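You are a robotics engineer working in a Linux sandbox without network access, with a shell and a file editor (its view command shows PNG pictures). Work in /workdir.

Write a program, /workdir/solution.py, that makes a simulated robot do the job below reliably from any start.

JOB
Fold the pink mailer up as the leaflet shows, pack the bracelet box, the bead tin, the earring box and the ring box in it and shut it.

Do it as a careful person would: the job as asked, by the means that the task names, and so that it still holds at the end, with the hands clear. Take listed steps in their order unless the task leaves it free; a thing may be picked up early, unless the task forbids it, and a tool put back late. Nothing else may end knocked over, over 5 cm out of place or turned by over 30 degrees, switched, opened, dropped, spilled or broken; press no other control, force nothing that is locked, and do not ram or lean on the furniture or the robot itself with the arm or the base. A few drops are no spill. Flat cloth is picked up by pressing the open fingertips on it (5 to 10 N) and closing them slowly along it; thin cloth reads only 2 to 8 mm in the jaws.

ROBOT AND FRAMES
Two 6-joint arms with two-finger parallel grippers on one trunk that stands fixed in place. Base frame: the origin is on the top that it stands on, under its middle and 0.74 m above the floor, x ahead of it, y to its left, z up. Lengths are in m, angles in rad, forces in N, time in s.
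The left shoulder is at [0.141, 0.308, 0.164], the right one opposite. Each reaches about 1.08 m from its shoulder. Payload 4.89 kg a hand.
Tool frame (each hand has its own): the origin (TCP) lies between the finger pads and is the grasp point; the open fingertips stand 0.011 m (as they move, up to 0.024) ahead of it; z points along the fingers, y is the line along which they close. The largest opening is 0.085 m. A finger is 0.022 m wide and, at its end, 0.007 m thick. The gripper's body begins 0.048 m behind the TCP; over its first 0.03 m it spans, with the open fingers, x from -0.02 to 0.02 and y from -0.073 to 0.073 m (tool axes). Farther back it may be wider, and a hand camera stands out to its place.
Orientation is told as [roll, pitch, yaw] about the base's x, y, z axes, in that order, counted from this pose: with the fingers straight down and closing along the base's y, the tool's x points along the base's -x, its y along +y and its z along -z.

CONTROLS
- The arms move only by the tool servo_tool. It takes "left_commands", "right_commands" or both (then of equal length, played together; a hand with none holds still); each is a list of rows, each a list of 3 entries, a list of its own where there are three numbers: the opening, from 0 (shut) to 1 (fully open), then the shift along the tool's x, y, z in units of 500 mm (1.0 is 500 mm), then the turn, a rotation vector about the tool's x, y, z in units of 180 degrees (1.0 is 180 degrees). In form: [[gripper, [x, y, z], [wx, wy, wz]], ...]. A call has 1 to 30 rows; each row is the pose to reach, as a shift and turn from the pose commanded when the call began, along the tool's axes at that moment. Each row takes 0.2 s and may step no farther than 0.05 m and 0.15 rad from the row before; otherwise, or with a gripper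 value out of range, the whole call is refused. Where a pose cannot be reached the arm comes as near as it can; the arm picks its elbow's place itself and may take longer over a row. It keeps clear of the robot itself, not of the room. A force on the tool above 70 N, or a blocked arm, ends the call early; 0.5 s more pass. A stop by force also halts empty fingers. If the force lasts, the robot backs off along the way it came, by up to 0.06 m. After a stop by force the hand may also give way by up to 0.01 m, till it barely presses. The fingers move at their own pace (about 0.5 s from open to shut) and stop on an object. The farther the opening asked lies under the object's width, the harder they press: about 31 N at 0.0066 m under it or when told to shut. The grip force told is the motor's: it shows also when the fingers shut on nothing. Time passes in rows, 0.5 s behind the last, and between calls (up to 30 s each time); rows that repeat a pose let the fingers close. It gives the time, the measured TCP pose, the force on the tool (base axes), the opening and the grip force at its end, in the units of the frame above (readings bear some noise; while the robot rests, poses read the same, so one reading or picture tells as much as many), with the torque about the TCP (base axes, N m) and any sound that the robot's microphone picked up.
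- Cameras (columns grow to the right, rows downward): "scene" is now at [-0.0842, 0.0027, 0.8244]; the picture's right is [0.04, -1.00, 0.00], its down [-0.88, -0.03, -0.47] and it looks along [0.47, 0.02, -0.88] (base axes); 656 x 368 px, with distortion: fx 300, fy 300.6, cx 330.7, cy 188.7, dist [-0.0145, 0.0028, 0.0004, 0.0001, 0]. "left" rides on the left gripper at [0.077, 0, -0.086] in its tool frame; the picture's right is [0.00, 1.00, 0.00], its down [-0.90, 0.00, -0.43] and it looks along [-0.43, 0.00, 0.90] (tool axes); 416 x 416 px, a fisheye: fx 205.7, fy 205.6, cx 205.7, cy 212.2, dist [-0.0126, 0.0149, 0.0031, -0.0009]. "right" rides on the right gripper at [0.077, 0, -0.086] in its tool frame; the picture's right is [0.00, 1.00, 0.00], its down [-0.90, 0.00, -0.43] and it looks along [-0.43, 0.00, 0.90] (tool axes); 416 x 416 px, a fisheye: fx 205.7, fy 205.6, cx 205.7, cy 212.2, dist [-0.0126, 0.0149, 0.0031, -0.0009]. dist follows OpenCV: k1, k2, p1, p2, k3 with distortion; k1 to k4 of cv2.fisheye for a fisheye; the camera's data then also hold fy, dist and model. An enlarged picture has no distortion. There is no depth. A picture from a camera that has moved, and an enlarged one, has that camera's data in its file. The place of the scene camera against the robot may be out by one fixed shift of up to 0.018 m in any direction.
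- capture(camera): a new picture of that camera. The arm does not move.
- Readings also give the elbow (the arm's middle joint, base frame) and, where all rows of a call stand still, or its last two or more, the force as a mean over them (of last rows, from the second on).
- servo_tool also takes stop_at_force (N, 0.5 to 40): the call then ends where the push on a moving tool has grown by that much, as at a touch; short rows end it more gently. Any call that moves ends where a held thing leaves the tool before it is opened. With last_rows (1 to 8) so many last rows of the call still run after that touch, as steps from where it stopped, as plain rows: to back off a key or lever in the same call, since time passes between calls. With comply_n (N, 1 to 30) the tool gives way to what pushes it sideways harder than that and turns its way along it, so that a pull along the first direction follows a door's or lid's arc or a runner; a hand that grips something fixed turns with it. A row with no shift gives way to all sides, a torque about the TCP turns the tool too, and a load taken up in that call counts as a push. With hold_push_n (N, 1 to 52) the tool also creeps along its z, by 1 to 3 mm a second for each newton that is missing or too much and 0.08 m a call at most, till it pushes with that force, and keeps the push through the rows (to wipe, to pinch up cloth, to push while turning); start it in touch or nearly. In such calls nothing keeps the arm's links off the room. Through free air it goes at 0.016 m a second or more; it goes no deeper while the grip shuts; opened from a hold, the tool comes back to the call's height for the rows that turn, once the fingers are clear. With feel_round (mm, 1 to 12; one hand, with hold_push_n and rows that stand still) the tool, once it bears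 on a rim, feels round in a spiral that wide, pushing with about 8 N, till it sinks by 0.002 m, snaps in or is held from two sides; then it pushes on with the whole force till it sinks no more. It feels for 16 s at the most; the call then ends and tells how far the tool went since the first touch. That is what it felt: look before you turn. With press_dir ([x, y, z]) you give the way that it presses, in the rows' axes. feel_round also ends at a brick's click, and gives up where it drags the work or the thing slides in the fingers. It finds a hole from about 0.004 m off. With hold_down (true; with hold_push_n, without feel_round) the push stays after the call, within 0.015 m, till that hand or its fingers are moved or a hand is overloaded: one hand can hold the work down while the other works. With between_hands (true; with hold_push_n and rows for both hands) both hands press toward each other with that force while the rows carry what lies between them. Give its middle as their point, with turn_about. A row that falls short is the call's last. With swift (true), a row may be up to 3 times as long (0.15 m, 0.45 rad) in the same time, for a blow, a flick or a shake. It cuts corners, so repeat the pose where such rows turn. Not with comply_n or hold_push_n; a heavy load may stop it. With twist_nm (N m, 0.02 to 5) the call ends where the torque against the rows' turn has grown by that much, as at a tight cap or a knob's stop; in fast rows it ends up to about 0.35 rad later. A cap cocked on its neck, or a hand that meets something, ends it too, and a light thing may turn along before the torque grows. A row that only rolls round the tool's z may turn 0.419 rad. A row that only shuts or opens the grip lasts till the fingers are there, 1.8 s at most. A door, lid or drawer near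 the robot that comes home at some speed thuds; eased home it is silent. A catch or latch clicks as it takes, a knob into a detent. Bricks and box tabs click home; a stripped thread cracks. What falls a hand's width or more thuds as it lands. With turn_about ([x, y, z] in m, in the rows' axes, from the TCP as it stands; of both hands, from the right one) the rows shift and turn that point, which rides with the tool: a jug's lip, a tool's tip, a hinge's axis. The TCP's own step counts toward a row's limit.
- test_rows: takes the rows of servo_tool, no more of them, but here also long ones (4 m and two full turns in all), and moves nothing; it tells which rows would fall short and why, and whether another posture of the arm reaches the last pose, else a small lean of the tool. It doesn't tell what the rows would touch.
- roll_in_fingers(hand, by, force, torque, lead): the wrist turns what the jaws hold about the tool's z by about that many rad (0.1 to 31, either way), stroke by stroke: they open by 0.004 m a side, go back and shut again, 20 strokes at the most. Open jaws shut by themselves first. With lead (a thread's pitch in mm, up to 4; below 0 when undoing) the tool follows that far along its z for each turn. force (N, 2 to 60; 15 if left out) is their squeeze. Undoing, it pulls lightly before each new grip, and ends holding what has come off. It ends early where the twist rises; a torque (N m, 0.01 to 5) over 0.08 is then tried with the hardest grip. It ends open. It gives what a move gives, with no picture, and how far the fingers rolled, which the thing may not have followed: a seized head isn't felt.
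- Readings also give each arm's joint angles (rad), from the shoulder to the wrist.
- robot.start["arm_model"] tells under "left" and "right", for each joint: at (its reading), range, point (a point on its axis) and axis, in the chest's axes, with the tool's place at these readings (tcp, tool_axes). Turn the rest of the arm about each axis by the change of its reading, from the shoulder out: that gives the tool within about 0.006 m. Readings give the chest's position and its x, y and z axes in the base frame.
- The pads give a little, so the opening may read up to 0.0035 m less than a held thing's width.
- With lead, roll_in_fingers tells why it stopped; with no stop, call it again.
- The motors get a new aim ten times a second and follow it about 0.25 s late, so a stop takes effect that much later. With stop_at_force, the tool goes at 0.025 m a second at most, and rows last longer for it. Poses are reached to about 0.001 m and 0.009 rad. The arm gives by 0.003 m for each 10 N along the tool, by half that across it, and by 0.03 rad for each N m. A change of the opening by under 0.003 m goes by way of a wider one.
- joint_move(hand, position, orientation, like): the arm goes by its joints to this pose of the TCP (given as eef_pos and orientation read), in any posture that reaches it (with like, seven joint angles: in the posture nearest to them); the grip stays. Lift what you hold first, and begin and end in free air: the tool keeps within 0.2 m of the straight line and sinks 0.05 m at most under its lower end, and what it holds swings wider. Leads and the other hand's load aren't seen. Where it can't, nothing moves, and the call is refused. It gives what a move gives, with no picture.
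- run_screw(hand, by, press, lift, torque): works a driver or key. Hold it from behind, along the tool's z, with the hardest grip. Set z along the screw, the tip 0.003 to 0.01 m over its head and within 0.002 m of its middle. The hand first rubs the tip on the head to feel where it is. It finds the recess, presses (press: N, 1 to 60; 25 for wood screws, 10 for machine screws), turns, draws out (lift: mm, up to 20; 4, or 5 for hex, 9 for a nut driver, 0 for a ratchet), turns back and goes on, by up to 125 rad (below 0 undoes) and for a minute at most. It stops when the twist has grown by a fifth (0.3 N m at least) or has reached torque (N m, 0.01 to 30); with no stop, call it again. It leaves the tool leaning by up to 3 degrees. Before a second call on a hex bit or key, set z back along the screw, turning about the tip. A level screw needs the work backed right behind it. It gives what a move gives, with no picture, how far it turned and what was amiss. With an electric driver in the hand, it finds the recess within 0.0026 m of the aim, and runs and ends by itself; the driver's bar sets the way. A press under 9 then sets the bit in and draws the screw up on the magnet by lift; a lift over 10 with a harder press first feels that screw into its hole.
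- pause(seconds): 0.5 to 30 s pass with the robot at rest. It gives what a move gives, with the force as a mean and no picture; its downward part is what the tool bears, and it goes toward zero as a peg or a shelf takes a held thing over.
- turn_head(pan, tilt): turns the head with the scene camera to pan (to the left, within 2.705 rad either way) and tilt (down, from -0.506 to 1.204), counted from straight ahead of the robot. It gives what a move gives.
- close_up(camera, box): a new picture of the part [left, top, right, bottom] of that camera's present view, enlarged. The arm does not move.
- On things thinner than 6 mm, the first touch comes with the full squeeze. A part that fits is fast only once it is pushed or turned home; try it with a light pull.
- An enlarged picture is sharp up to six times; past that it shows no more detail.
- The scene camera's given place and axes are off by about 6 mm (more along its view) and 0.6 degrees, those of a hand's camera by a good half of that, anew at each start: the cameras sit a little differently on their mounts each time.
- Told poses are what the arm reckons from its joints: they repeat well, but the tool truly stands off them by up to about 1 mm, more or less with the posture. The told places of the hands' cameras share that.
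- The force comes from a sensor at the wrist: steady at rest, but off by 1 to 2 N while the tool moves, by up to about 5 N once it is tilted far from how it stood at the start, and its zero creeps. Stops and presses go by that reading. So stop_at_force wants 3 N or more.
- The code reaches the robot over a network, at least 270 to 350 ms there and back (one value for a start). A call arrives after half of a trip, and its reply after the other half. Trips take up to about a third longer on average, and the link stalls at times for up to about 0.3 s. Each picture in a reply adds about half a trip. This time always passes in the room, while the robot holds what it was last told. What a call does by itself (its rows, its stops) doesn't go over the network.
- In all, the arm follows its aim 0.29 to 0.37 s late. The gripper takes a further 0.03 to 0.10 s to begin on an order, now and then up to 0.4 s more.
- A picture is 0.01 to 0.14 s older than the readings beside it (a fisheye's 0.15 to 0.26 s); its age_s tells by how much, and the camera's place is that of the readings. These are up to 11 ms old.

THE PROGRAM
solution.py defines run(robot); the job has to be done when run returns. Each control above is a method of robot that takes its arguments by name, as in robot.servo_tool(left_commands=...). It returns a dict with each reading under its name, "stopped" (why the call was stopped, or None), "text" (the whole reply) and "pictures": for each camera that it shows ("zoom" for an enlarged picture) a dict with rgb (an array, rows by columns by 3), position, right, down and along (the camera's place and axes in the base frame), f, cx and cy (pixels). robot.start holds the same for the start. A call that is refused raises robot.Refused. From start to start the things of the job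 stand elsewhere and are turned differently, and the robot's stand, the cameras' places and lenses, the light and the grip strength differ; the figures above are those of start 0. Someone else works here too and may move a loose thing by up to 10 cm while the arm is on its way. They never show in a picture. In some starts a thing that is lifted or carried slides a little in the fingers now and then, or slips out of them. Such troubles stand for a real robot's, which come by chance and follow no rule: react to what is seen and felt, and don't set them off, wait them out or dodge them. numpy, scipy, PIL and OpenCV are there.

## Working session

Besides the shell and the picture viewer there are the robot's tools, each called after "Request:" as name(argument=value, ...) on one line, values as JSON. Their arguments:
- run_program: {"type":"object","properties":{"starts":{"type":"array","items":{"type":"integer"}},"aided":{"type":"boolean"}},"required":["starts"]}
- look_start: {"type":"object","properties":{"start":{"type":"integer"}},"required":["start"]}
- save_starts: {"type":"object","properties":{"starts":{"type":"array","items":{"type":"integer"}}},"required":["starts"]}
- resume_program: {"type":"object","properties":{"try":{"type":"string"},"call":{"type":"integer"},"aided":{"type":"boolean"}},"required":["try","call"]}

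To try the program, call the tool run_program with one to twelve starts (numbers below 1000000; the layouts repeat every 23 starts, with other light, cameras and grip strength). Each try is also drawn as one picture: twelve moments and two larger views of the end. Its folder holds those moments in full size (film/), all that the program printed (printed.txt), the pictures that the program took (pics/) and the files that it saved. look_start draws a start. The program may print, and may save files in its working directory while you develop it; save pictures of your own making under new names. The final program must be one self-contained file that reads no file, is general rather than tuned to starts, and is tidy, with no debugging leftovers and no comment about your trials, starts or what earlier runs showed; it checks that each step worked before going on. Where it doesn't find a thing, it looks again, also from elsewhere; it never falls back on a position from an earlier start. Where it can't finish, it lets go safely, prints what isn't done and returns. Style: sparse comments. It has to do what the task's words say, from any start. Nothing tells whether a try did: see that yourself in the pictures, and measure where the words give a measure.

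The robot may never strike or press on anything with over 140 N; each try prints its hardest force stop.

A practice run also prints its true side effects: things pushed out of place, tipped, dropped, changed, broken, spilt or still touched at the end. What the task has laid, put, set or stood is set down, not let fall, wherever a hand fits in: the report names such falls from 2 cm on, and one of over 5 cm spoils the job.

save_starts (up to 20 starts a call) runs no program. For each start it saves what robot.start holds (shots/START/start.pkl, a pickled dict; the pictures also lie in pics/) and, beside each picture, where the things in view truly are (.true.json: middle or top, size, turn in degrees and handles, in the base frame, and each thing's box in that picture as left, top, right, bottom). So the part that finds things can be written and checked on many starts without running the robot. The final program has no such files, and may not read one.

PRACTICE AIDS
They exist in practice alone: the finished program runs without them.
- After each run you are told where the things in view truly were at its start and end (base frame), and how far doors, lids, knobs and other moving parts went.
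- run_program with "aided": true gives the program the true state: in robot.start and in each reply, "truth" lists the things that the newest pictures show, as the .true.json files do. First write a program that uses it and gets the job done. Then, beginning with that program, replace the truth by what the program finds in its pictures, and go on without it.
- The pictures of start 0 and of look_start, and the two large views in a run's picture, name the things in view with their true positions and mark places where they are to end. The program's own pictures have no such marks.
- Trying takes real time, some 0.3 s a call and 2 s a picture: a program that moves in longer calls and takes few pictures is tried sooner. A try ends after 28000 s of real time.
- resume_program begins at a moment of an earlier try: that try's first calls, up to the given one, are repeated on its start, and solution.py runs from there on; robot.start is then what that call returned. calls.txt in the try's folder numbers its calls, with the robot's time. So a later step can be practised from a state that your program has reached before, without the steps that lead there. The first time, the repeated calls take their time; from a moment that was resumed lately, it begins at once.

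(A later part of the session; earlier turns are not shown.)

```bash
cd /workdir; cat src/a_geometry.py src/b_mailer.py
```

```text
"""Folds the pink mailer, packs the four things in it and shuts it. Lengths are in mm, angles in degrees."""
import functools
import itertools

import cv2
import numpy as np
from scipy import ndimage, optimize, sparse
from scipy.spatial import cKDTree
from scipy.spatial.transform import Rotation

HANDS = ('left', 'right')
OTHER = {'left': 'right', 'right': 'left'}
X, Y, Z = np.eye(3)
DOWN = np.diag([-1., 1., -1.])
FLIP_Y = np.array([1., -1., 1.])


class Failed(Exception):
    """A step cannot be done."""


def sin(a):
    return np.sin(np.radians(a))


def cos(a):
    return np.cos(np.radians(a))


def atan2(y, x):
    return np.degrees(np.arctan2(y, x))


def wrap(a, period=360):
    return (a + period / 2) % period - period / 2


def about(axis, a):
    """Rotations by the angles a about the x, y or z axis."""
    i, j = (axis + 1) % 3, (axis + 2) % 3
    R = np.zeros(np.shape(a) + (3, 3))
    R[..., axis, axis] = 1
    R[..., i, i] = R[..., j, j] = cos(a)
    R[..., j, i] = sin(a)
    R[..., i, j] = -sin(a)
    return R


def rx(a):
    return about(0, a)


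def ry(a):
    return about(1, a)


def rz(a):
    return about(2, a)


def rotvec(R):
    return cv2.Rodrigues(np.ascontiguousarray(R))[0].ravel()


def tool(camera, lean=0, toward=0):
    """Fingers down, the camera toward one azimuth and the wrist leaning toward another."""
    return rz(toward) @ ry(lean) @ rz(camera - toward + 180) @ DOWN


def tip_ahead(opening):
    return np.sqrt(57.15 ** 2 - (opening / 2 - 6) ** 2) - 32.83


class Pose:
    """A hand's fingertips, axes and opening."""

    def __init__(self, tip, R, opening=0):
        self.tip, self.R, self.opening = np.asarray(tip, float), R, opening

    @property
    def tcp(self):
        return self.tip - tip_ahead(self.opening) * self.R[:, 2]

    def shifted(self, x=0, y=0, z=0):
        return Pose(self.tip + (x, y, z), self.R, self.opening)

    def at(self, z):
        return self.shifted(z=z - self.tip[2])

    def back(self, by):
        return self.shifted(*(-by * self.R[:, 2]))

    def opened(self, opening):
        return Pose(self.tip, self.R, opening)

    def mirrored(self, sx=1, sy=1):
        s = np.array([sx, sy, 1.])
        return Pose(self.tip * s, s[:, None] * self.R * (1, sx * sy, 1), self.opening)

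    def placed(self, place):
        """From the frame that lies at place (x, y, yaw) to the frame around it."""
        R = rz(place[2])
        return Pose(R @ self.tip + (place[0], place[1], 0), R @ self.R, self.opening)

    def turned(self, R, point):
        return Pose(point + R @ (self.tip - point), R @ self.R, self.opening)

    def seen_from(self, place):
        return self.shifted(-place[0], -place[1]).placed((0, 0, -place[2]))

    def toward(self, other, u):
        turn = cv2.Rodrigues(u * rotvec(self.R.T @ other.R))[0]
        return Pose(self.tip + u * (other.tip - self.tip), self.R @ turn,
                    self.opening + u * (other.opening - self.opening))


def to_base(points, place):
    return np.asarray(points, float) @ rz(place[2]).T + (place[0], place[1], 0)


def to_local(points, place):
    return (np.asarray(points, float) - (place[0], place[1], 0)) @ rz(place[2])


def line(a, b, spacing):
    a, b = np.asarray(a, float), np.asarray(b, float)
    return np.linspace(a, b, int(np.ceil(np.linalg.norm(b - a) / spacing)) + 1)


def in_steps(poses, step, turn=8):
    """The poses after the first, with more between them."""
    out = []
    for a, b in zip(poses, poses[1:]):
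        angle = np.degrees(np.linalg.norm(rotvec(a.R.T @ b.R)))
        way = max(np.linalg.norm(b.tip - a.tip), np.linalg.norm(b.tcp - a.tcp) * min(1, step / 40))
        n = int(np.ceil(max(way / step, angle / turn, abs(b.opening - a.opening) / min(30, 1.5 * step), 0.5) - 1e-6))
        out += [a.toward(b, i / n) for i in range(1, n + 1)]
    return out


# The arms. The left one mirrors the right.

ARM_BASE = np.array([60., -420., 164.])
TOOL_ZERO = np.array([[-1., 0, 0], [0, 0, 1], [0, 1, 0]])
JOINT_MIN = np.array([-170, -95, 2, -66, 15, -175])
JOINT_MAX = np.array([170, 112, 164, 273, 165, 175])


def links(hand, q):
    """Points along the arm and the axes of its links, for rows of joint angles."""
    R1 = rz(q[:, 0])
    upper, lower = (R1 @ ry(q[:, 1]))[..., 2], (R1 @ ry(q[:, 1] + q[:, 2]))[..., 2]
    R4 = R1 @ ry(q[:, 1] + q[:, 2] - q[:, 3])
    R = R4 @ rx(-q[:, 4]) @ ry(q[:, 5]) @ TOOL_ZERO
    side, cross = R1[..., 1], R4[..., 0]
    shoulder = ARM_BASE + 138 * side
    elbow = ARM_BASE + 7 * side + 425 * upper
    forearm = elbow + 392 * lower
    wrist = forearm + 127 * side + 100 * cross
    parts = [shoulder, elbow, forearm, wrist, side, upper, lower, cross]
    if hand == 'left':
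        return [p * FLIP_Y for p in parts] + [FLIP_Y[:, None] * R * FLIP_Y]
    return parts + [R]


def forward(hand, q, opening):
    parts = links(hand, q)
    return [Pose(wrist + (242 + tip_ahead(w)) * R[:, 2], R, w)
            for wrist, R, w in zip(parts[3], parts[-1], np.broadcast_to(opening, len(q)))]


def inverse(hand, tcp, R):
    """Rows of joint angles with the elbow up; nan where a pose is out of reach."""
    if hand == 'left':
        tcp, R = tcp * FLIP_Y, FLIP_Y[:, None] * R * FLIP_Y
    w = tcp - 242 * R[..., 2] - ARM_BASE
    with np.errstate(invalid='ignore'):
        out = np.sqrt(w[:, 0] ** 2 + w[:, 1] ** 2 - 134 ** 2)
        q1 = wrap(atan2(w[:, 1], w[:, 0]) - atan2(134, out))
        R = rz(-q1) @ R
        q5 = np.degrees(np.arccos(np.clip(R[:, 1, 2], -1, 1)))
        pitch = atan2(-R[:, 0, 2], -R[:, 2, 2])
        a, b = out - 100 * cos(pitch), w[:, 2] + 100 * sin(pitch)
        q3 = np.degrees(np.arccos((a * a + b * b - 425 ** 2 - 392 ** 2) / (2 * 425 * 392)))
    q2 = atan2(a, b) - atan2(392 * sin(q3), 425 + 392 * cos(q3))
    E = rx(q5) @ ry(-pitch) @ R @ TOOL_ZERO.T
    return np.stack([q1, q2, q3, q2 + q3 - pitch, q5, atan2(E[:, 0, 2], E[:, 0, 0])], -1)


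def joints(hand, poses):
    return inverse(hand, np.array([p.tcp for p in poses]), np.array([p.R for p in poses]))


# Balls that fill an arm: (place along the link, radius).
SHOULDER = [(-60, 62), (-20, 62), (20, 62)]
UPPER_ARM = [(s, 52) for s in range(70, 400, 50)]
ELBOW = [(20, 57), (80, 57), (140, 57)]
FOREARM = [(s, 41) for s in range(60, 380, 40)]
WRIST_1 = [(s, 42) for s in (-20, 15, 50, 85, 120)]
WRIST_2 = [(-122, 42), (-78, 42), (-38, 42)]
BARREL = [(s, 41) for s in (-20, 10, 45, 80, 110, 135)]
MOUNTS = [((-38, 0, -96), 22), ((80, 0, -96), 22), ((52, 0, -110), 12), ((0, 20, -65), 22), ((0, -20, -65), 22)]
FINGER = [(4, 8, 11), (5, 24, 12), (16, 46, 17)]
ARM_BALLS = SHOULDER + UPPER_ARM + ELBOW + FOREARM + WRIST_1 + WRIST_2 + BARREL
RADII = np.array([b[-1] for b in ARM_BALLS + MOUNTS] + 2 * [18] + 2 * [f[-1] for f in FINGER], float)
INBOARD = len(SHOULDER + UPPER_ARM)
OUTBOARD = len(SHOULDER + UPPER_ARM + ELBOW + FOREARM + WRIST_1)
LINKS = len(ARM_BALLS) - len(BARREL)
GRIPPER = len(ARM_BALLS) - 3
FINGERS = len(RADII) - 2 * len(FINGER)


def balls(hand, q, opening):
    shoulder, elbow, forearm, wrist, side, upper, lower, cross, R = links(hand, q)
    w = np.broadcast_to(opening, len(q))[:, None]
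    along, across = R[..., 2], R[..., 1]
    tcp = wrist + 242 * along
    out = [start + s * way for group, start, way in (
        (SHOULDER, shoulder, side), (UPPER_ARM, shoulder, upper), (ELBOW, elbow, side), (FOREARM, elbow, lower),
        (WRIST_1, forearm, side), (WRIST_2, wrist, cross), (BARREL, wrist, along)) for s, _ in group]
    out += [tcp + R @ np.array(p, float) for p, _ in MOUNTS]
    out += [tcp + s * (45 + 0.15 * w) * across - 55 * along for s in (1, -1)]
    out += [tcp + s * (w / 2 + y) * across + (tip_ahead(w) - z) * along for s in (1, -1) for y, z, _ in FINGER]
    return np.stack(out, 1)


def gaps(a, radii_a, b, radii_b):
    """For each row, the least gap between two sets of balls."""
    a, b = np.float32(a), np.float32(b)
    square = (a * a).sum(-1)[..., :, None] + (b * b).sum(-1)[..., None, :] - 2 * a @ np.swapaxes(b, -1, -2)
    return (np.sqrt(np.abs(square)) - np.float32(radii_a[:, None] + radii_b)).min((-1, -2))


class Cloud:
    """Points to keep clear of. A grid tells which of them is the nearest."""

    def __init__(self, points, cell=12):
        self.points, self.cell, self.low = points, cell, points.min(0) - 90
        owner = np.full(np.int_((points.max(0) + 90 - self.low) / cell), -1, np.int32)
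        owner[tuple(np.int_((points - self.low) / cell).T)] = np.arange(len(points))
        self.nearest = owner[tuple(ndimage.distance_transform_edt(owner < 0, return_distances=False, return_indices=True))]

    def room(self, B, radii=RADII):
        """For each row of balls, the least gap to the points."""
        cells = np.nan_to_num((B - self.low) / self.cell).astype(int)
        away = B - self.points[self.nearest.ravel()[np.ravel_multi_index(np.moveaxis(cells, -1, 0), self.nearest.shape, 'clip')]]
        return (np.sqrt(np.einsum('...i,...i', away, away)) - radii).min(-1)


def grid(*ranges):
    return np.stack(np.meshgrid(*ranges, indexing='ij'), -1).reshape(-1, len(ranges))


POST = [(line((0, 0, 10), (0, 0, 40), 15), 47), (line((-50, 0, 80), (50, 0, 80), 20), 28),
        (line((20, 0, 100), (-130, 0, 800), 25), 26), (line((-100, 0, 820), (-84, 0, 824), 20), 55)]
POST_BALLS = np.vstack([p for p, _ in POST])
POST_RADII = np.concatenate([np.full(len(p), r, float) for p, r in POST])
ROUND = (rz(np.arange(120) * 137.5) @ ry(np.degrees(np.arccos(np.linspace(-1, 1, 120)))))[..., 2]
POST_SKIN = Cloud((POST_BALLS[:, None] + POST_RADII[:, None, None] * ROUND).reshape(-1, 3), 6)
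PEDESTAL = {hand: line((60, y, 20), (60, y, 184), 45) for hand, y in zip(HANDS, (420, -420))}
PEDESTAL_RADII = np.array([75., 62, 62, 62, 62])
WORKSPACE = np.array([[-400, -820], [750, 820]])


# The mailer, in its own frame: x to its right, y toward the lid.

def rectangle(x0, x1, y0, y1):
    return [(x0, y0), (x1, y0), (x1, y1), (x0, y1)]


def cut_blank():
    """name: (parent, outline, a point of the crease, its direction), parents first."""
    ear = [(83.5, 57.4), (131, 57.6), (135, 62), (135, 100), (110, 114), (83.5, 116.5)]
    wing = [(78, 120), (88, 122), (97, 127), (108, 136), (120, 149), (131, 167), (131, 204.5), (78, 223)]
    tuck = [(-73, 227.6), (73, 227.6), (73, 268), (68, 279), (57, 284.6), (-57, 284.6), (-68, 279), (-73, 268)]
    notch = [(10.5 * cos(a), 10.5 * sin(a) - 117.7) for a in range(0, 181, 30)]
    front = [(-83.5, -56), (83.5, -56), (83.5, -117.7)] + notch + [(-83.5, -117.7)]
    panels = {'base': (None, rectangle(-85.8, 85.8, -56, 56), (0, 0), X),
              'front': ('base', front, (0, -56), -X),
              'back': ('base', rectangle(-83.5, 83.5, 56, 118), (0, 56), X),
              'lid': ('back', rectangle(-78, 78, 118, 227.6), (0, 118), X),
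              'tuck': ('lid', tuck, (0, 227.6), X)}
    for s in (1, -1):
        for name, parent, outline, x in (
                ('front ear', 'front', [(x, -y) for x, y in ear], 83.5), ('back ear', 'back', ear, 83.5),
                ('wing', 'lid', wing, 78), ('outer', 'base', rectangle(85.8, 147.8, -56.6, 56.6), 85.8),
                ('top', ('outer', s), rectangle(147.8, 152.8, -54.5, 54.5), 147.8),
                ('inner', ('top', s), [(152.8, -54.5), (213.7, -52), (213.7, 52), (152.8, 54.5)], 152.8)):
            panels[name, s] = (parent, [(s * x, y) for x, y in outline], (s * x, 0), -s * Y)
    return panels


PANELS = cut_blank()


def panel_frames(angles):
    frames = {None: (np.eye(3), Z * 0.9)}
    for name, (parent, _, point, axis) in PANELS.items():
        R, t = frames[parent]
        turn = cv2.Rodrigues(np.radians(angles.get(name, 0)) * axis)[0]
        point = np.append(point, 0)
        frames[name] = (R @ turn, t + R @ (point - turn @ point))
    return frames


def outlines(angles):
    frames = panel_frames(angles)
    return {name: np.array(PANELS[name][1]) @ frames[name][0][:, :2].T + frames[name][1] for name in PANELS}


def filled(outline, spacing=14):
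    outline = np.array(outline, np.float32)
    rim = np.vstack([line(a, b, spacing)[:-1] for a, b in zip(outline, np.roll(outline, -1, 0))])
    inner = grid(*map(np.arange, outline.min(0), outline.max(0), (spacing, spacing)))
    return np.vstack([rim] + [p for p in inner if cv2.pointPolygonTest(outline, tuple(map(float, p)), True) > 4])


PANEL_POINTS = {name: filled(panel[1]) for name, panel in PANELS.items()}


def surface(angles):
    frames = panel_frames(angles)
    return np.vstack([points @ frames[name][0][:, :2].T + frames[name][1] for name, points in PANEL_POINTS.items()])
```

```bash
cd /workdir; cat src/c_motion.py
```

```text
# Moving the arms.

def own_room(hand, q, B):
    """For each row, the room to spare against the joints' ends, the arm itself, the post and the table."""
    outer, radii = B[:, OUTBOARD - 5:], RADII[OUTBOARD - 5:]
    room = np.min([
        10 * np.minimum(q - JOINT_MIN, JOINT_MAX - q).min(1),
        gaps(outer, radii, B[:, :INBOARD], RADII[:INBOARD]) - 30,
        gaps(outer, radii, PEDESTAL[hand], PEDESTAL_RADII) - 28,
        gaps(outer, radii, PEDESTAL[OTHER[hand]], PEDESTAL_RADII) - 34,
        POST_SKIN.room(B) - 16,
        (np.minimum(B[..., :2] - WORKSPACE[0], WORKSPACE[1] - B[..., :2]) - RADII[:, None]).min((1, 2)),
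        (B[:, :GRIPPER, 2] - RADII[:GRIPPER]).min(1) - 40], 0)
    return np.nan_to_num(room, nan=-999)


def room_between(A, B):
    """Arm against arm; two grippers may come closer than the links."""
    inner, outer = np.s_[..., :GRIPPER, :], np.s_[..., GRIPPER:, :]
    return np.minimum.reduce([gaps(A[inner], RADII[:GRIPPER], B, RADII) - 32,
                              gaps(A[outer], RADII[GRIPPER:], B[inner], RADII[:GRIPPER]) - 32,
                              gaps(A[outer], RADII[GRIPPER:], B[outer], RADII[GRIPPER:]) - 4])


def joint_line(a, b):
    return np.linspace(a, b, int(np.ceil(np.abs((b - a) * (2, 2, 2, 1, 1, 0.7)).max() / 4)) + 2)


class Arms:
    def __init__(self, robot):
        self.robot, self.reply = robot, robot.start
        self.aim = {hand: self.pose(hand) for hand in HANDS}
        self.random = np.random.default_rng(0)

    def call(self, control, **arguments):
        reply = getattr(self.robot, control)(**arguments)
        if 'left_eef_pos' in reply:
            self.reply = reply
        return reply

    def pose(self, hand):
        R = Rotation.from_euler('xyz', self.reply[hand + '_orientation']).as_matrix() @ DOWN
        opening = np.clip(1000 * self.reply[hand + '_grip_width'], 0, 85)
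        return Pose(1000 * np.array(self.reply[hand + '_eef_pos']) + tip_ahead(opening) * R[:, 2], R, opening)

    def force(self, hand):
        return np.array(self.reply[hand + '_wrist_force'])

    def balls(self, hand):
        return balls(hand, joints(hand, [self.aim[hand]]), self.aim[hand].opening)

    def play(self, paths, **options):
        """Plays rows of poses for one hand or both. Returns what the microphone and the stops told."""
        count = max(map(len, paths.values()))
        paths = {hand: path + path[-1:] * (count - len(path)) for hand, path in paths.items()}
        text, done = '', 0
        while done < count:
            rows, first = {hand: [] for hand in paths}, done
            for i in range(first, min(count, first + 30)):
                turns = {hand: rotvec(self.aim[hand].R.T @ path[i].R) for hand, path in paths.items()}
                if max(map(np.linalg.norm, turns.values())) > 2.4:
                    break
                for hand, path in paths.items():
                    shift = self.aim[hand].R.T @ (path[i].tcp - self.aim[hand].tcp) / 500
                    grip = float(np.clip(path[i].opening / 85, 0, 1))
                    rows[hand].append([grip, shift.tolist(), (turns[hand] / np.pi).tolist()])
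                done = i + 1
            reply = self.call('servo_tool', **{hand + '_commands': r for hand, r in rows.items()}, **options)
            text += reply['text']
            for hand, path in paths.items():
                self.aim[hand] = path[done - 1]
            if reply['stopped'] or 'out of reach' in reply['text']:
                meant = dict(self.aim)
                for hand in HANDS if reply['stopped'] else paths:
                    now, opening = self.pose(hand), self.aim[hand].opening
                    self.aim[hand] = Pose(now.tcp + tip_ahead(opening) * now.R[:, 2], now.R, opening)
                if 'left the tool' in reply['text']:
                    first += int(reply['stopped'].split()[3]) - 1
                    rest = {hand: paths[hand][first:] if hand in paths else [meant[hand]] for hand in HANDS}
                    return text + self.play({hand: in_steps([self.aim[hand]] + rest[hand], 48, 8.5) for hand in HANDS})
                if reply['stopped'] and 'stop_at_force' in options:
                    break
                raise Failed('a move fell short: %s' % (reply['stopped'] or 'out of reach'))
        return text

    def move(self, hand, poses, step=40, turn=8, **options):
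        return self.play({hand: in_steps([self.aim[hand]] + list(poses), step, turn)}, **options)

    def route(self, hand, goal, obstacles, other):
        """Joint angles of a free way to the goal, or None."""
        def plain_room(B, q):
            """Each ball's room, and in the last column that of the whole arm against the robot."""
            return np.column_stack([obstacles.room(B[..., None, :], RADII[:, None]) - 16,
                                    np.minimum(own_room(hand, q, B), room_between(B, other) - 6)])

        def room(q):
            """What the ends lack in room is forgiven only near them."""
            B = balls(hand, q, opening)
            away = np.linalg.norm(B[:, None] - ends, axis=-1)
            away = np.concatenate([away, away.max(-1, keepdims=True)], -1)
            return (plain_room(B, q) + np.maximum(lack - 0.15 * np.maximum(away - 25, 0), 0).max(1)).min(1)

        def free(a, b):
            return room(joint_line(a, b)).min() > 0

        def length(*q):
            return sum(np.linalg.norm((b - a) * (1, 1, 1, 0.6, 0.6, 0.35)) for a, b in zip(q, q[1:]))

        start = self.aim[hand]
        opening = max(start.opening, goal.opening)
        a, b = joints(hand, [start, goal])
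        ends = balls(hand, np.array([a, b]), opening)
        lack = 4 - plain_room(ends, np.array([a, b]))
        if lack[1].max() > 45:
            return None
        if free(a, b):
            return [a, b]
        above = [joints(hand, [p.at(max(z, p.tip[2])) for z in (150, 220, 300)] + [p.back(70), p.back(160)])
                 for p in (start, goal)]
        middle = np.vstack(above + [(a + b) / 2])
        middle = middle[np.isfinite(middle).all(1)]
        for spread in (0, 12, 25, 40):
            picks = middle[self.random.integers(len(middle), size=60)]
            vias = picks + spread * self.random.normal(size=picks.shape) if spread else middle
            vias = vias[room(vias) > 0]
            firsts, lasts = [v for v in vias if free(a, v)], [v for v in vias if free(v, b)]
            ways = sorted(([a, u, v, b] for u in firsts for v in lasts), key=lambda way: length(*way))
            for way in ways[:60]:
                if free(way[1], way[2]):
                    return way
        return None

    def rows_along(self, hand, way, opening):
        q = np.vstack([np.linspace(a, b, int(np.abs(b - a).max() * 2) + 2) for a, b in zip(way, way[1:])])
        poses = forward(hand, q, np.linspace(self.aim[hand].opening, opening, len(q)))
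        rows = [self.aim[hand]]
        for before, pose in zip(poses, poses[1:]):
            if np.linalg.norm(pose.tcp - rows[-1].tcp) > 48 or np.linalg.norm(rotvec(rows[-1].R.T @ pose.R)) > 0.147:
                rows.append(before)
        return rows[1:] + poses[-1:]

    def travel(self, hand, goal, obstacles):
        way = self.route(hand, goal, obstacles, self.balls(OTHER[hand]))
        if way is not None:
            self.play({hand: self.rows_along(hand, way, goal.opening)})
        return way is not None
```

```bash
cd /workdir; cat src/d_steps.py
```

```text
# What the hands do, in the mailer's frame. A flap's strokes are written with x pointing outward.

class Stroke:
    """Poses that are played in rows of the given length. The kind tells what is done besides.
    During: the part of the task's shapes that the card goes through meanwhile."""

    def __init__(self, step, poses, kind=None, during=(0, None)):
        self.step, self.poses, self.kind, self.during = step, poses, kind, during


class Way:
    """The strokes of one hand."""

    def __init__(self, *strokes):
        self.strokes = strokes
        self.poses = [p for stroke in strokes for p in stroke.poses]

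    def mapped(self, change):
        return Way(*[Stroke(s.step, [change(p) for p in s.poses], s.kind, s.during) for s in self.strokes])

    def placed(self, place):
        return self.mapped(lambda p: p.placed(place))

    def mirrored(self, sx=1, sy=1):
        return self.mapped(lambda p: p.mirrored(sx, sy))


def face(x, z, lean, camera, opening=51, roll=0, yaw=0):
    """Fingers with their narrow sides toward the card, placed by the lower edge of those sides."""
    R = ry(lean) @ rz(yaw) @ rx(roll)
    return Pose(np.array([x, 0, z]) + 11 * R[:, 0], R @ tool(camera), opening)


def against(point, normal, R, opening=0):
    """Fingers that touch a plane at this point, with the edge or corner that gets there first."""
    side = np.clip(8 * np.asarray(normal) @ R[:, :2], -1, 1)
    return Pose(point + R[:, :2] @ (side * (11, 7 + opening / 2)), R, opening)


def behind(crease, radius, angle, lean, camera, opening=51, aside=0, sway=0):
    """Fingers on the outside of a flap that stands at this angle."""
    return against((crease + radius * cos(angle), aside, radius * sin(angle)), (sin(angle), 0, -cos(angle)),
                   rx(-sway) @ tool(camera, lean, 0), opening)


def touching(x, y, z, R, opening=0):
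    """Fingers with their lowest corner at the height z."""
    return Pose((x, y, z + np.abs(R[2, :2]) @ (11, 7 + opening / 2)), R, opening)


def catch(crease, length, camera, slack):
    """One finger lifts the flap's edge by friction, the other gets under it, and both follow it up."""
    x = crease + length

    def walk(dx, roll, yaw):
        return face(x + dx + 30 * sin(abs(yaw)), 30 * sin(roll), 0, camera, 51, roll, yaw)

    rise = []
    for height, lean in ((10, 3), (16, 9), (24, 15), (34, 21), (46, 25), (0.5 * length + 12, 25), (0.7 * length + 4, 25)):
        angle = np.degrees(np.arcsin(min(height, 0.7 * length + 4) / length))
        radius = length - 1.2 - slack * (angle / 45) ** 1.3
        rise.append(face(crease + radius * cos(angle) + 1.57 - 6 * sin(lean), radius * sin(angle) - 6 * cos(lean),
                         lean, camera, yaw=-3))
    lift = 2 * [walk(-1.2, 0, 3)] + [walk(-1.3, 3, 3)] + 2 * [walk(-1.5, 6, 3)] + [walk(-1.4, 6, 0)] + 2 * [walk(-1.5, 6, -3)]
    return [Stroke(40, [walk(-14, 0, 3).at(60), walk(-14, 0, 3).at(5)], None, (0, 1)),
            Stroke(10, lift + rise[:5], 'edge', (0, 2)), Stroke(14, rise[5:], None, (1, 4))]


FRONT_OVER, BACK_OVER = 148, 149


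def front_way(x, camera):
    swing = [behind(56, 48, a, 25, camera) for a in (62, 90, 118, 134, FRONT_OVER)]
    return Way(*catch(56, 61.7, camera, 0), Stroke(10, swing, 'set'),
               Stroke(25, [face(50, 56, 25, camera), face(72, 100, 25, camera)])).placed((x, 0, -90))


def back_way(x, camera, lean):
    """Lifts the lid by its edge, slides down behind it and presses the wall over. The other hand bends the lid back."""
    def at(*poses):
        return [behind(56, r, a, lean, camera) for r, a in poses]

    swing = [behind(56, r, a, 25, camera) for r, a in ((214, 58), (212, 72), (212, 86), (208, 102))]
    return Way(*catch(56, 228.6, camera, 6), Stroke(20, swing[:2], None, (3, 6)), Stroke(25, swing[2:], None, (5, 7)),
               Stroke(20, at((150, 102), (48, 104)), None, (6, 7)), Stroke(10, at((48, 126), (46, BACK_OVER)), 'set', (6, 9)),
               Stroke(20, at((50, 100), (85, 38), (140, 26)), None, (9, 10))).placed((x, 0, 90))


def ear_way(camera, first, last, end):
    """For the right back ear. The hand leans one way at first, to pass the wing, and another at last."""
    a, b = (Pose((0, 0, 0), tool(camera, *lean)) for lean in (first, last))

    def tip(x, y, u=0):
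        return a.toward(b, u).shifted(x, y, 15)

    return Way(Stroke(30, [tip(160, 88).back(60), tip(160, 88), tip(126, 86)]),
               Stroke(12, [tip(119, 55), tip(104, 25, 0.4), tip(78, 17, 0.8), tip(54, end, 1)], 'set'),
               Stroke(20, [tip(70, 26, 1).back(25), tip(70, 26, 1).back(90)]))


def outer_way(camera):
    return Way(*catch(85.8, 129.9, camera, 14), Stroke(14, [behind(85.8, 108, a, 25, camera) for a in (60, 76, 92)]),
               Stroke(25, [behind(85.8, r, a, 25, camera) for r, a in ((110, 72), (150, 66))]))


def jaw(x, z, opening, lean, camera):
    """Jaws across the side wall, placed by the inner finger's tip."""
    return Pose(np.array([x, 0, z]) + opening / 2 * ry(lean) @ X, tool(camera, lean, 0), opening)


def inner_way(camera):
    """The jaws close from an inward lean, so that the inner pad lifts the tabs along the floor to their slots."""
    shut = Pose((83.3, 0, 24), tool(camera))
    closing = [jaw(*a, camera) for a in ((52, 32, 44, -12), (56.5, 22, 38, -12), (66, 22, 26, -8.5), (73.5, 22, 16, -4), (78.5, 22, 9, -1))]
    return Way(Stroke(25, [jaw(x, z, 50, 25, camera) for x, z in ((238, 105), (212, 62), (165, 58))]),
               Stroke(15, [jaw(x, z, 50, 25, camera) for x, z in ((120, 80), (95, 92))]),
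               Stroke(10, [jaw(72, 92, 50, 25, camera), jaw(50, 72, 42, 25, camera)]),
               Stroke(8, [jaw(52, 50, 36, 15, camera)]), Stroke(4, closing + 3 * [shut], 'squeeze'),
               Stroke(3, [shut.at(9)], 'lock'), Stroke(20, 2 * [shut.opened(22).at(20)]), Stroke(30, [shut.opened(22).at(100)]))


HINGE = np.array([0, 56, 62.9])
LID, HELD_LID = 109.6, -10


def on_lid(lid, along, tuck=0, beyond=0):
    """A point on the middle line of the lid or its tuck. The lid is upright at 0 and shut at 90."""
    return HINGE + along * rx(lid) @ Z + beyond * rx(lid + tuck) @ Z


def wing_way(camera, lean):
    """One finger sweeps the wing round to the front, then the jaws squeeze it against the lid."""
    def at(x, front, rear):
        tip = HINGE + (x, -(front + rear) / 2, 70)
        return Pose(tip, tool(camera, lean, 0), front - rear).turned(rx(HELD_LID), HINGE)

    return Way(Stroke(30, [at(122, -30, -40).back(70), at(122, -30, -40), at(122, -18, -30)]),
               Stroke(10, [at(118, 10, -20), at(106, 30, -20), at(88, 38, -20), at(70, 38, -20), at(60, 32, -16)]),
               Stroke(8, [at(60, 15, -8)] + 3 * [at(60, 4, -3)], 'squeeze'),
               Stroke(25, [at(64, 30, -14), at(100, 45, -14).back(20), at(100, 45, -14).back(80)]))


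def tuck_way(lid, camera, x, aside):
    """Takes the tuck loosely between the jaws and bends it forward while the lid goes back."""
    def at(lid, tuck, opening, beyond=13):
        return Pose(on_lid(lid, LID, tuck, beyond) + x * X, rx(lid + tuck) @ tool(camera, aside, 0), opening)

    return Way(Stroke(25, [at(lid, 0, 60, 85), at(lid, 0, 60)]), Stroke(12, [at(lid, 0, 5)]),
               Stroke(10, [at(lid + u * (-55 - lid), 95 * u, 5) for u in np.linspace(0, 1, 6)[1:]]),
               Stroke(20, [at(-45, 70, 30), at(-40, 62, 40, 90)]))


def lid_way(lid, camera):
    """The front finger swings the lid forward and runs on over the tuck. The jaws then steer the corner home."""
    def push(lid, lean, off=0):
        return against(on_lid(lid, 95) + (0.85 + off) * rx(lid) @ Y, rx(lid) @ Y, rx(lean) @ tool(camera), 40)

    def astride(lid, tuck, lean, grip=38, opening=None):
        front, normal, across = on_lid(lid, LID, tuck, grip) + 0.85 * rx(lid + tuck) @ Y, rx(lid) @ Y, rx(lean) @ Y
        opening = opening or ((HINGE - front) @ normal + 0.85) / (across @ normal)
        return Pose(front + opening / 2 * across, rx(lean) @ tool(camera), opening)

    def heel(lid, along, lean, opening):
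        return Pose(on_lid(lid, along) + 0.85 * rx(lid) @ Y - opening / 2 * rx(lean) @ Y, rx(lean) @ tool(camera), opening)

    return Way(Stroke(30, [push(lid, -30, 35).back(70), push(lid, -30, 35)]),
               Stroke(12, [push(a, lean) for a, lean in ((lid + 10, -25), (0, -20), (20, -12), (44, 0))], 'wings'),
               Stroke(8, [astride(42, 50, 0, 0, 40), astride(40, 62, 0, 38, 45)]),
               Stroke(5, [astride(40, 85, 3, 38, 56), astride(41, 116, 8, 38, 43), astride(54, 116, 18, 38, 43),
                          astride(68, 112, 24, 35, 43)], 'tuck'),
               Stroke(6, [heel(73, 80, 12, 43), heel(82, 80, 0, 43), heel(92, 80, 0, 43)], 'set'),
               Stroke(25, [heel(90, 80, 0, 43).shifted(z=75)]))


class Thing:
    """Something to pack: its width between the jaws, length and height, and its spot in the box."""

    def __init__(self, name, size, spot, tilt, symmetry):
        self.name, self.size, self.spot, self.tilt, self.symmetry = name, size, np.array(spot), tilt, symmetry
        self.grip = size[2] - (10 if tilt else 14)
        self.at = None

    def points(self):
        top = filled(np.array(rectangle(-0.5, 0.5, -0.5, 0.5)) * self.size[:2], 10)
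        if self.symmetry < 90:
            top *= np.minimum(1, self.size[0] / 2 / np.linalg.norm(top, axis=1, keepdims=True).clip(1))
        return to_base(np.column_stack([top, np.full(len(top), self.at[2] + self.size[2] - 3)]), self.at[[0, 1, 3]])

    def picks(self, pitch):
        x, y, z, yaw = self.at
        return [Pose((x, y, z + self.grip), rz(yaw + turn) @ rx(pitch) @ tool(-90), self.size[0] + 18)
                for turn in range(0, 360, self.symmetry)]

    def put(self, pitch):
        """The lower things go in tilted, which keeps the finger's heel over the side wall."""
        tip = self.spot + self.size[0] / 2 * sin(abs(self.tilt)) * Z + self.grip * ry(self.tilt) @ Z
        return Pose(tip, ry(self.tilt) @ rx(pitch) @ tool(-90), self.size[0] - 7)


def goods():
    return [Thing('bracelet box', (47, 77, 20), (-38, 0, 1.7), 10, 180), Thing('bead tin', (56, 56, 22), (33, 0, 1.7), -10, 30),
            Thing('earring box', (52, 52, 22), (-35, 0, 21.7), 0, 90), Thing('ring box', (42, 42, 21), (33, 0, 23.7), 0, 90)]


def shove_way(camera, lean, by):
    """Pushes the flat mailer to its left, at the back ear, which is in line with its weight."""
    def tip(x, z):
        return touching(x, 63, z, tool(camera, lean, 90))

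    return Way(Stroke(40, [tip(115, 5).back(70), tip(115, 5)]),
               Stroke(8, [tip(152, 0), tip(142 - by, 0)], 'table'), Stroke(30, [tip(146 - by, 1), tip(146 - by, 5).back(70)]))


class Press:
    """The other hand holds the base down."""
    push = 22

    def __init__(self, x, y, camera, lean, toward, side=1):
        self.pose = touching(x, y, 0, tool(camera, lean, toward)).mirrored(side)
        self.poses = [self.pose, self.pose.back(95)]


class Brace:
    """The other hand stands on a back ear and draws the back wall upright by it."""

    def __init__(self, camera, lean, toward, side):
        self.R, self.side = tool(camera, lean, toward), side
        self.poses = [self.at(92, -4), self.at(72, 0).back(55)]

    def at(self, wall, above):
        y, z = 56 + 58.6 * cos(wall) - 20 * sin(wall), 0.9 + 58.6 * sin(wall) + 20 * cos(wall)
        return touching(83.5, y, z + above, self.R).mirrored(self.side)


class Rest:
    """The other hand stands with both fingertips on a side wall."""
    push = 16

    def __init__(self, lean, side):
        R = tool(0, lean, 0)
        self.pose = Pose((86.7, -8, 63.7) + 7.5 * ry(lean) @ X, R, 50).mirrored(side)
        self.poses = [self.pose, self.pose.back(60)]


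class Clamp:
    """The other hand has the lid and its tuck between the fingers, near a corner."""

    def __init__(self, lid, camera, side):
        self.upright = Pose(HINGE + (52, 0, 99), tool(camera, 20, 0)).mirrored(side)
        self.open = self.at(lid).opened(64).back(6)
        self.poses = [self.at(HELD_LID), self.open.back(75)]

    def at(self, lid):
        return self.upright.turned(rx(lid), HINGE)


class Pinch:
    """A hand has the front wall between its fingers."""

    def __init__(self, x, camera, lean):
        self.x, self.R = x, tool(camera, lean, 0)
        self.poses = [self.at(90), self.at(78).opened(34).back(70)]

    def at(self, wall):
        return Pose((self.x, -56 - 28 * cos(wall), 0.9 + 28 * sin(wall)), rx(90 - wall) @ self.R)


GRIPS = [Pinch(x, camera, lean) for camera in (0, 180) for x, lean in ((0, 0), (30, 7), (-30, -7), (45, 22), (-45, -22))]


class Task:
    """A piece of work: the ways to do it, the other hand's holds, the shapes that the card takes and is left in."""

    def __init__(self, name, ways, holds, shapes, after):
        self.name, self.ways, self.holds, self.shapes, self.after = name, ways, holds, shapes, after


class Packing:
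    def __init__(self, thing):
        self.name, self.thing, self.after = thing.name, thing, {}


def wall_tasks():
    behind_front = [Press(0, 34, *a) for a in ((90, 22, 90), (90, 6, 90), (30, 25, 60), (150, 25, 120), (-90, 26, 90))]
    before_back = [Press(0, y, -90, lean, toward) for y, lean, toward in ((-11, 20, -90), (-8, 24, -60), (-8, 24, -120))]
    fronts = [front_way(x, camera).mirrored(s) for x in (0, 44, -44) for camera in (0, 180) for s in (1, -1)]
    backs = [back_way(x, camera, lean).mirrored(s) for x in (0, 25, -25) for camera, lean in ((0, 34), (180, 44)) for s in (1, -1)]
    lids = [{'back': a} for a in (12, 28, 45, 62, 82, 104)] + [{'back': a, 'lid': 100 - a} for a in (126, 150)]
    return [Task('front wall', fronts, behind_front, [{'front': a} for a in (12, 28, 45, 90, 140)], {'front': 88}),
            Task('back wall', backs, before_back, lids + [{'back': 88, 'lid': -32}], {'back': 80, 'lid': -32})]


def side_tasks(s):
    side = 'right ' if s > 0 else 'left '
    aside = [Pinch(-45 * s, camera, -22 * s) for camera in (0, 180)] + [Pinch(-30 * s, camera, 0) for camera in (0, 180)]
    aside += [Press(-25, -3, 180, 15, 180, s), Press(-15, 0, -135, 20, -150, s)]
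    backs = [ear_way(*a, 28).mirrored(s) for a in ((-45, (38, 0), (25, -50)), (-90, (48, 0), (18, -40)))]
    fronts = [ear_way(camera, (lean, 0), (lean, 0), 23).mirrored(s, -1) for lean in (18, 32) for camera in (90, -90)]
    rolls = [inner_way(camera).mirrored(s) for camera in (-90,)]
    rolled = {(part, s): 90 for part in ('outer', 'top', 'inner', 'front ear', 'back ear')}
    return [Task(side + 'back ear', backs, aside, [{('back ear', s): -20}], {('back ear', s): 87}),
            Task(side + 'front ear', fronts, aside, [{('front ear', s): -20}], {('front ear', s): 87}),
            Task(side + 'outer wall', [outer_way(camera).mirrored(s) for camera in (0, 180)], aside,
                 [{('outer', s): a} for a in (15, 40, 65, 90)], {('outer', s): 48}),
            Task(side + 'inner wall', rolls, [Brace(0, 12, -45, -s), Brace(-40, 18, -45, -s)] if s < 0 else aside[:4] + [Rest(22, -s)],
                 [{('outer', s): 90}], {**rolled, 'front': 90, 'back': 90})]


def folding_tasks():
    right, left = side_tasks(1), side_tasks(-1)
    return wall_tasks() + right[:3] + left + right[3:]


def lid_angle(shape):
    """How far the lid leans forward, seen from where its hinge is in the finished box."""
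    end = outlines(shape)['lid'][2] - HINGE
    return atan2(-end[1], end[2])


def closing_tasks(lid, things):
    pinches = {s: [Pinch(45 * s, camera, 22 * s) for camera in (0, 180)] for s in (1, -1)}
    rests = [Rest(22, s) for s in (1, -1)]
    wings = [Task(side + ' wing', [wing_way(camera, 40).mirrored(s) for camera in (0, 180)], [Clamp(lid, camera, -s) for camera in (0, 180)],
                  [{'back': 90, 'lid': HELD_LID, ('wing', s): a} for a in (0, 90)], {('wing', s): 90, 'lid': -23})
             for side, s in (('right', 1), ('left', -1))]
    tucks = [tuck_way(lid, camera, x, 0.6 * x) for x in (0, 25, -25) for camera in (0, 180)]
    tuck = Task('tuck', tucks, rests + pinches[1] + pinches[-1], [{'lid': -50, 'tuck': 90}], {'tuck': 45, 'lid': -30})
    shut = Task('lid', [lid_way(lid, camera) for camera in (0, 180)], rests, [{'lid': 0}, {'lid': 45}], {'lid': 90, 'tuck': 90})
    return wings + [tuck] + [Packing(thing) for thing in things] + [shut]
```

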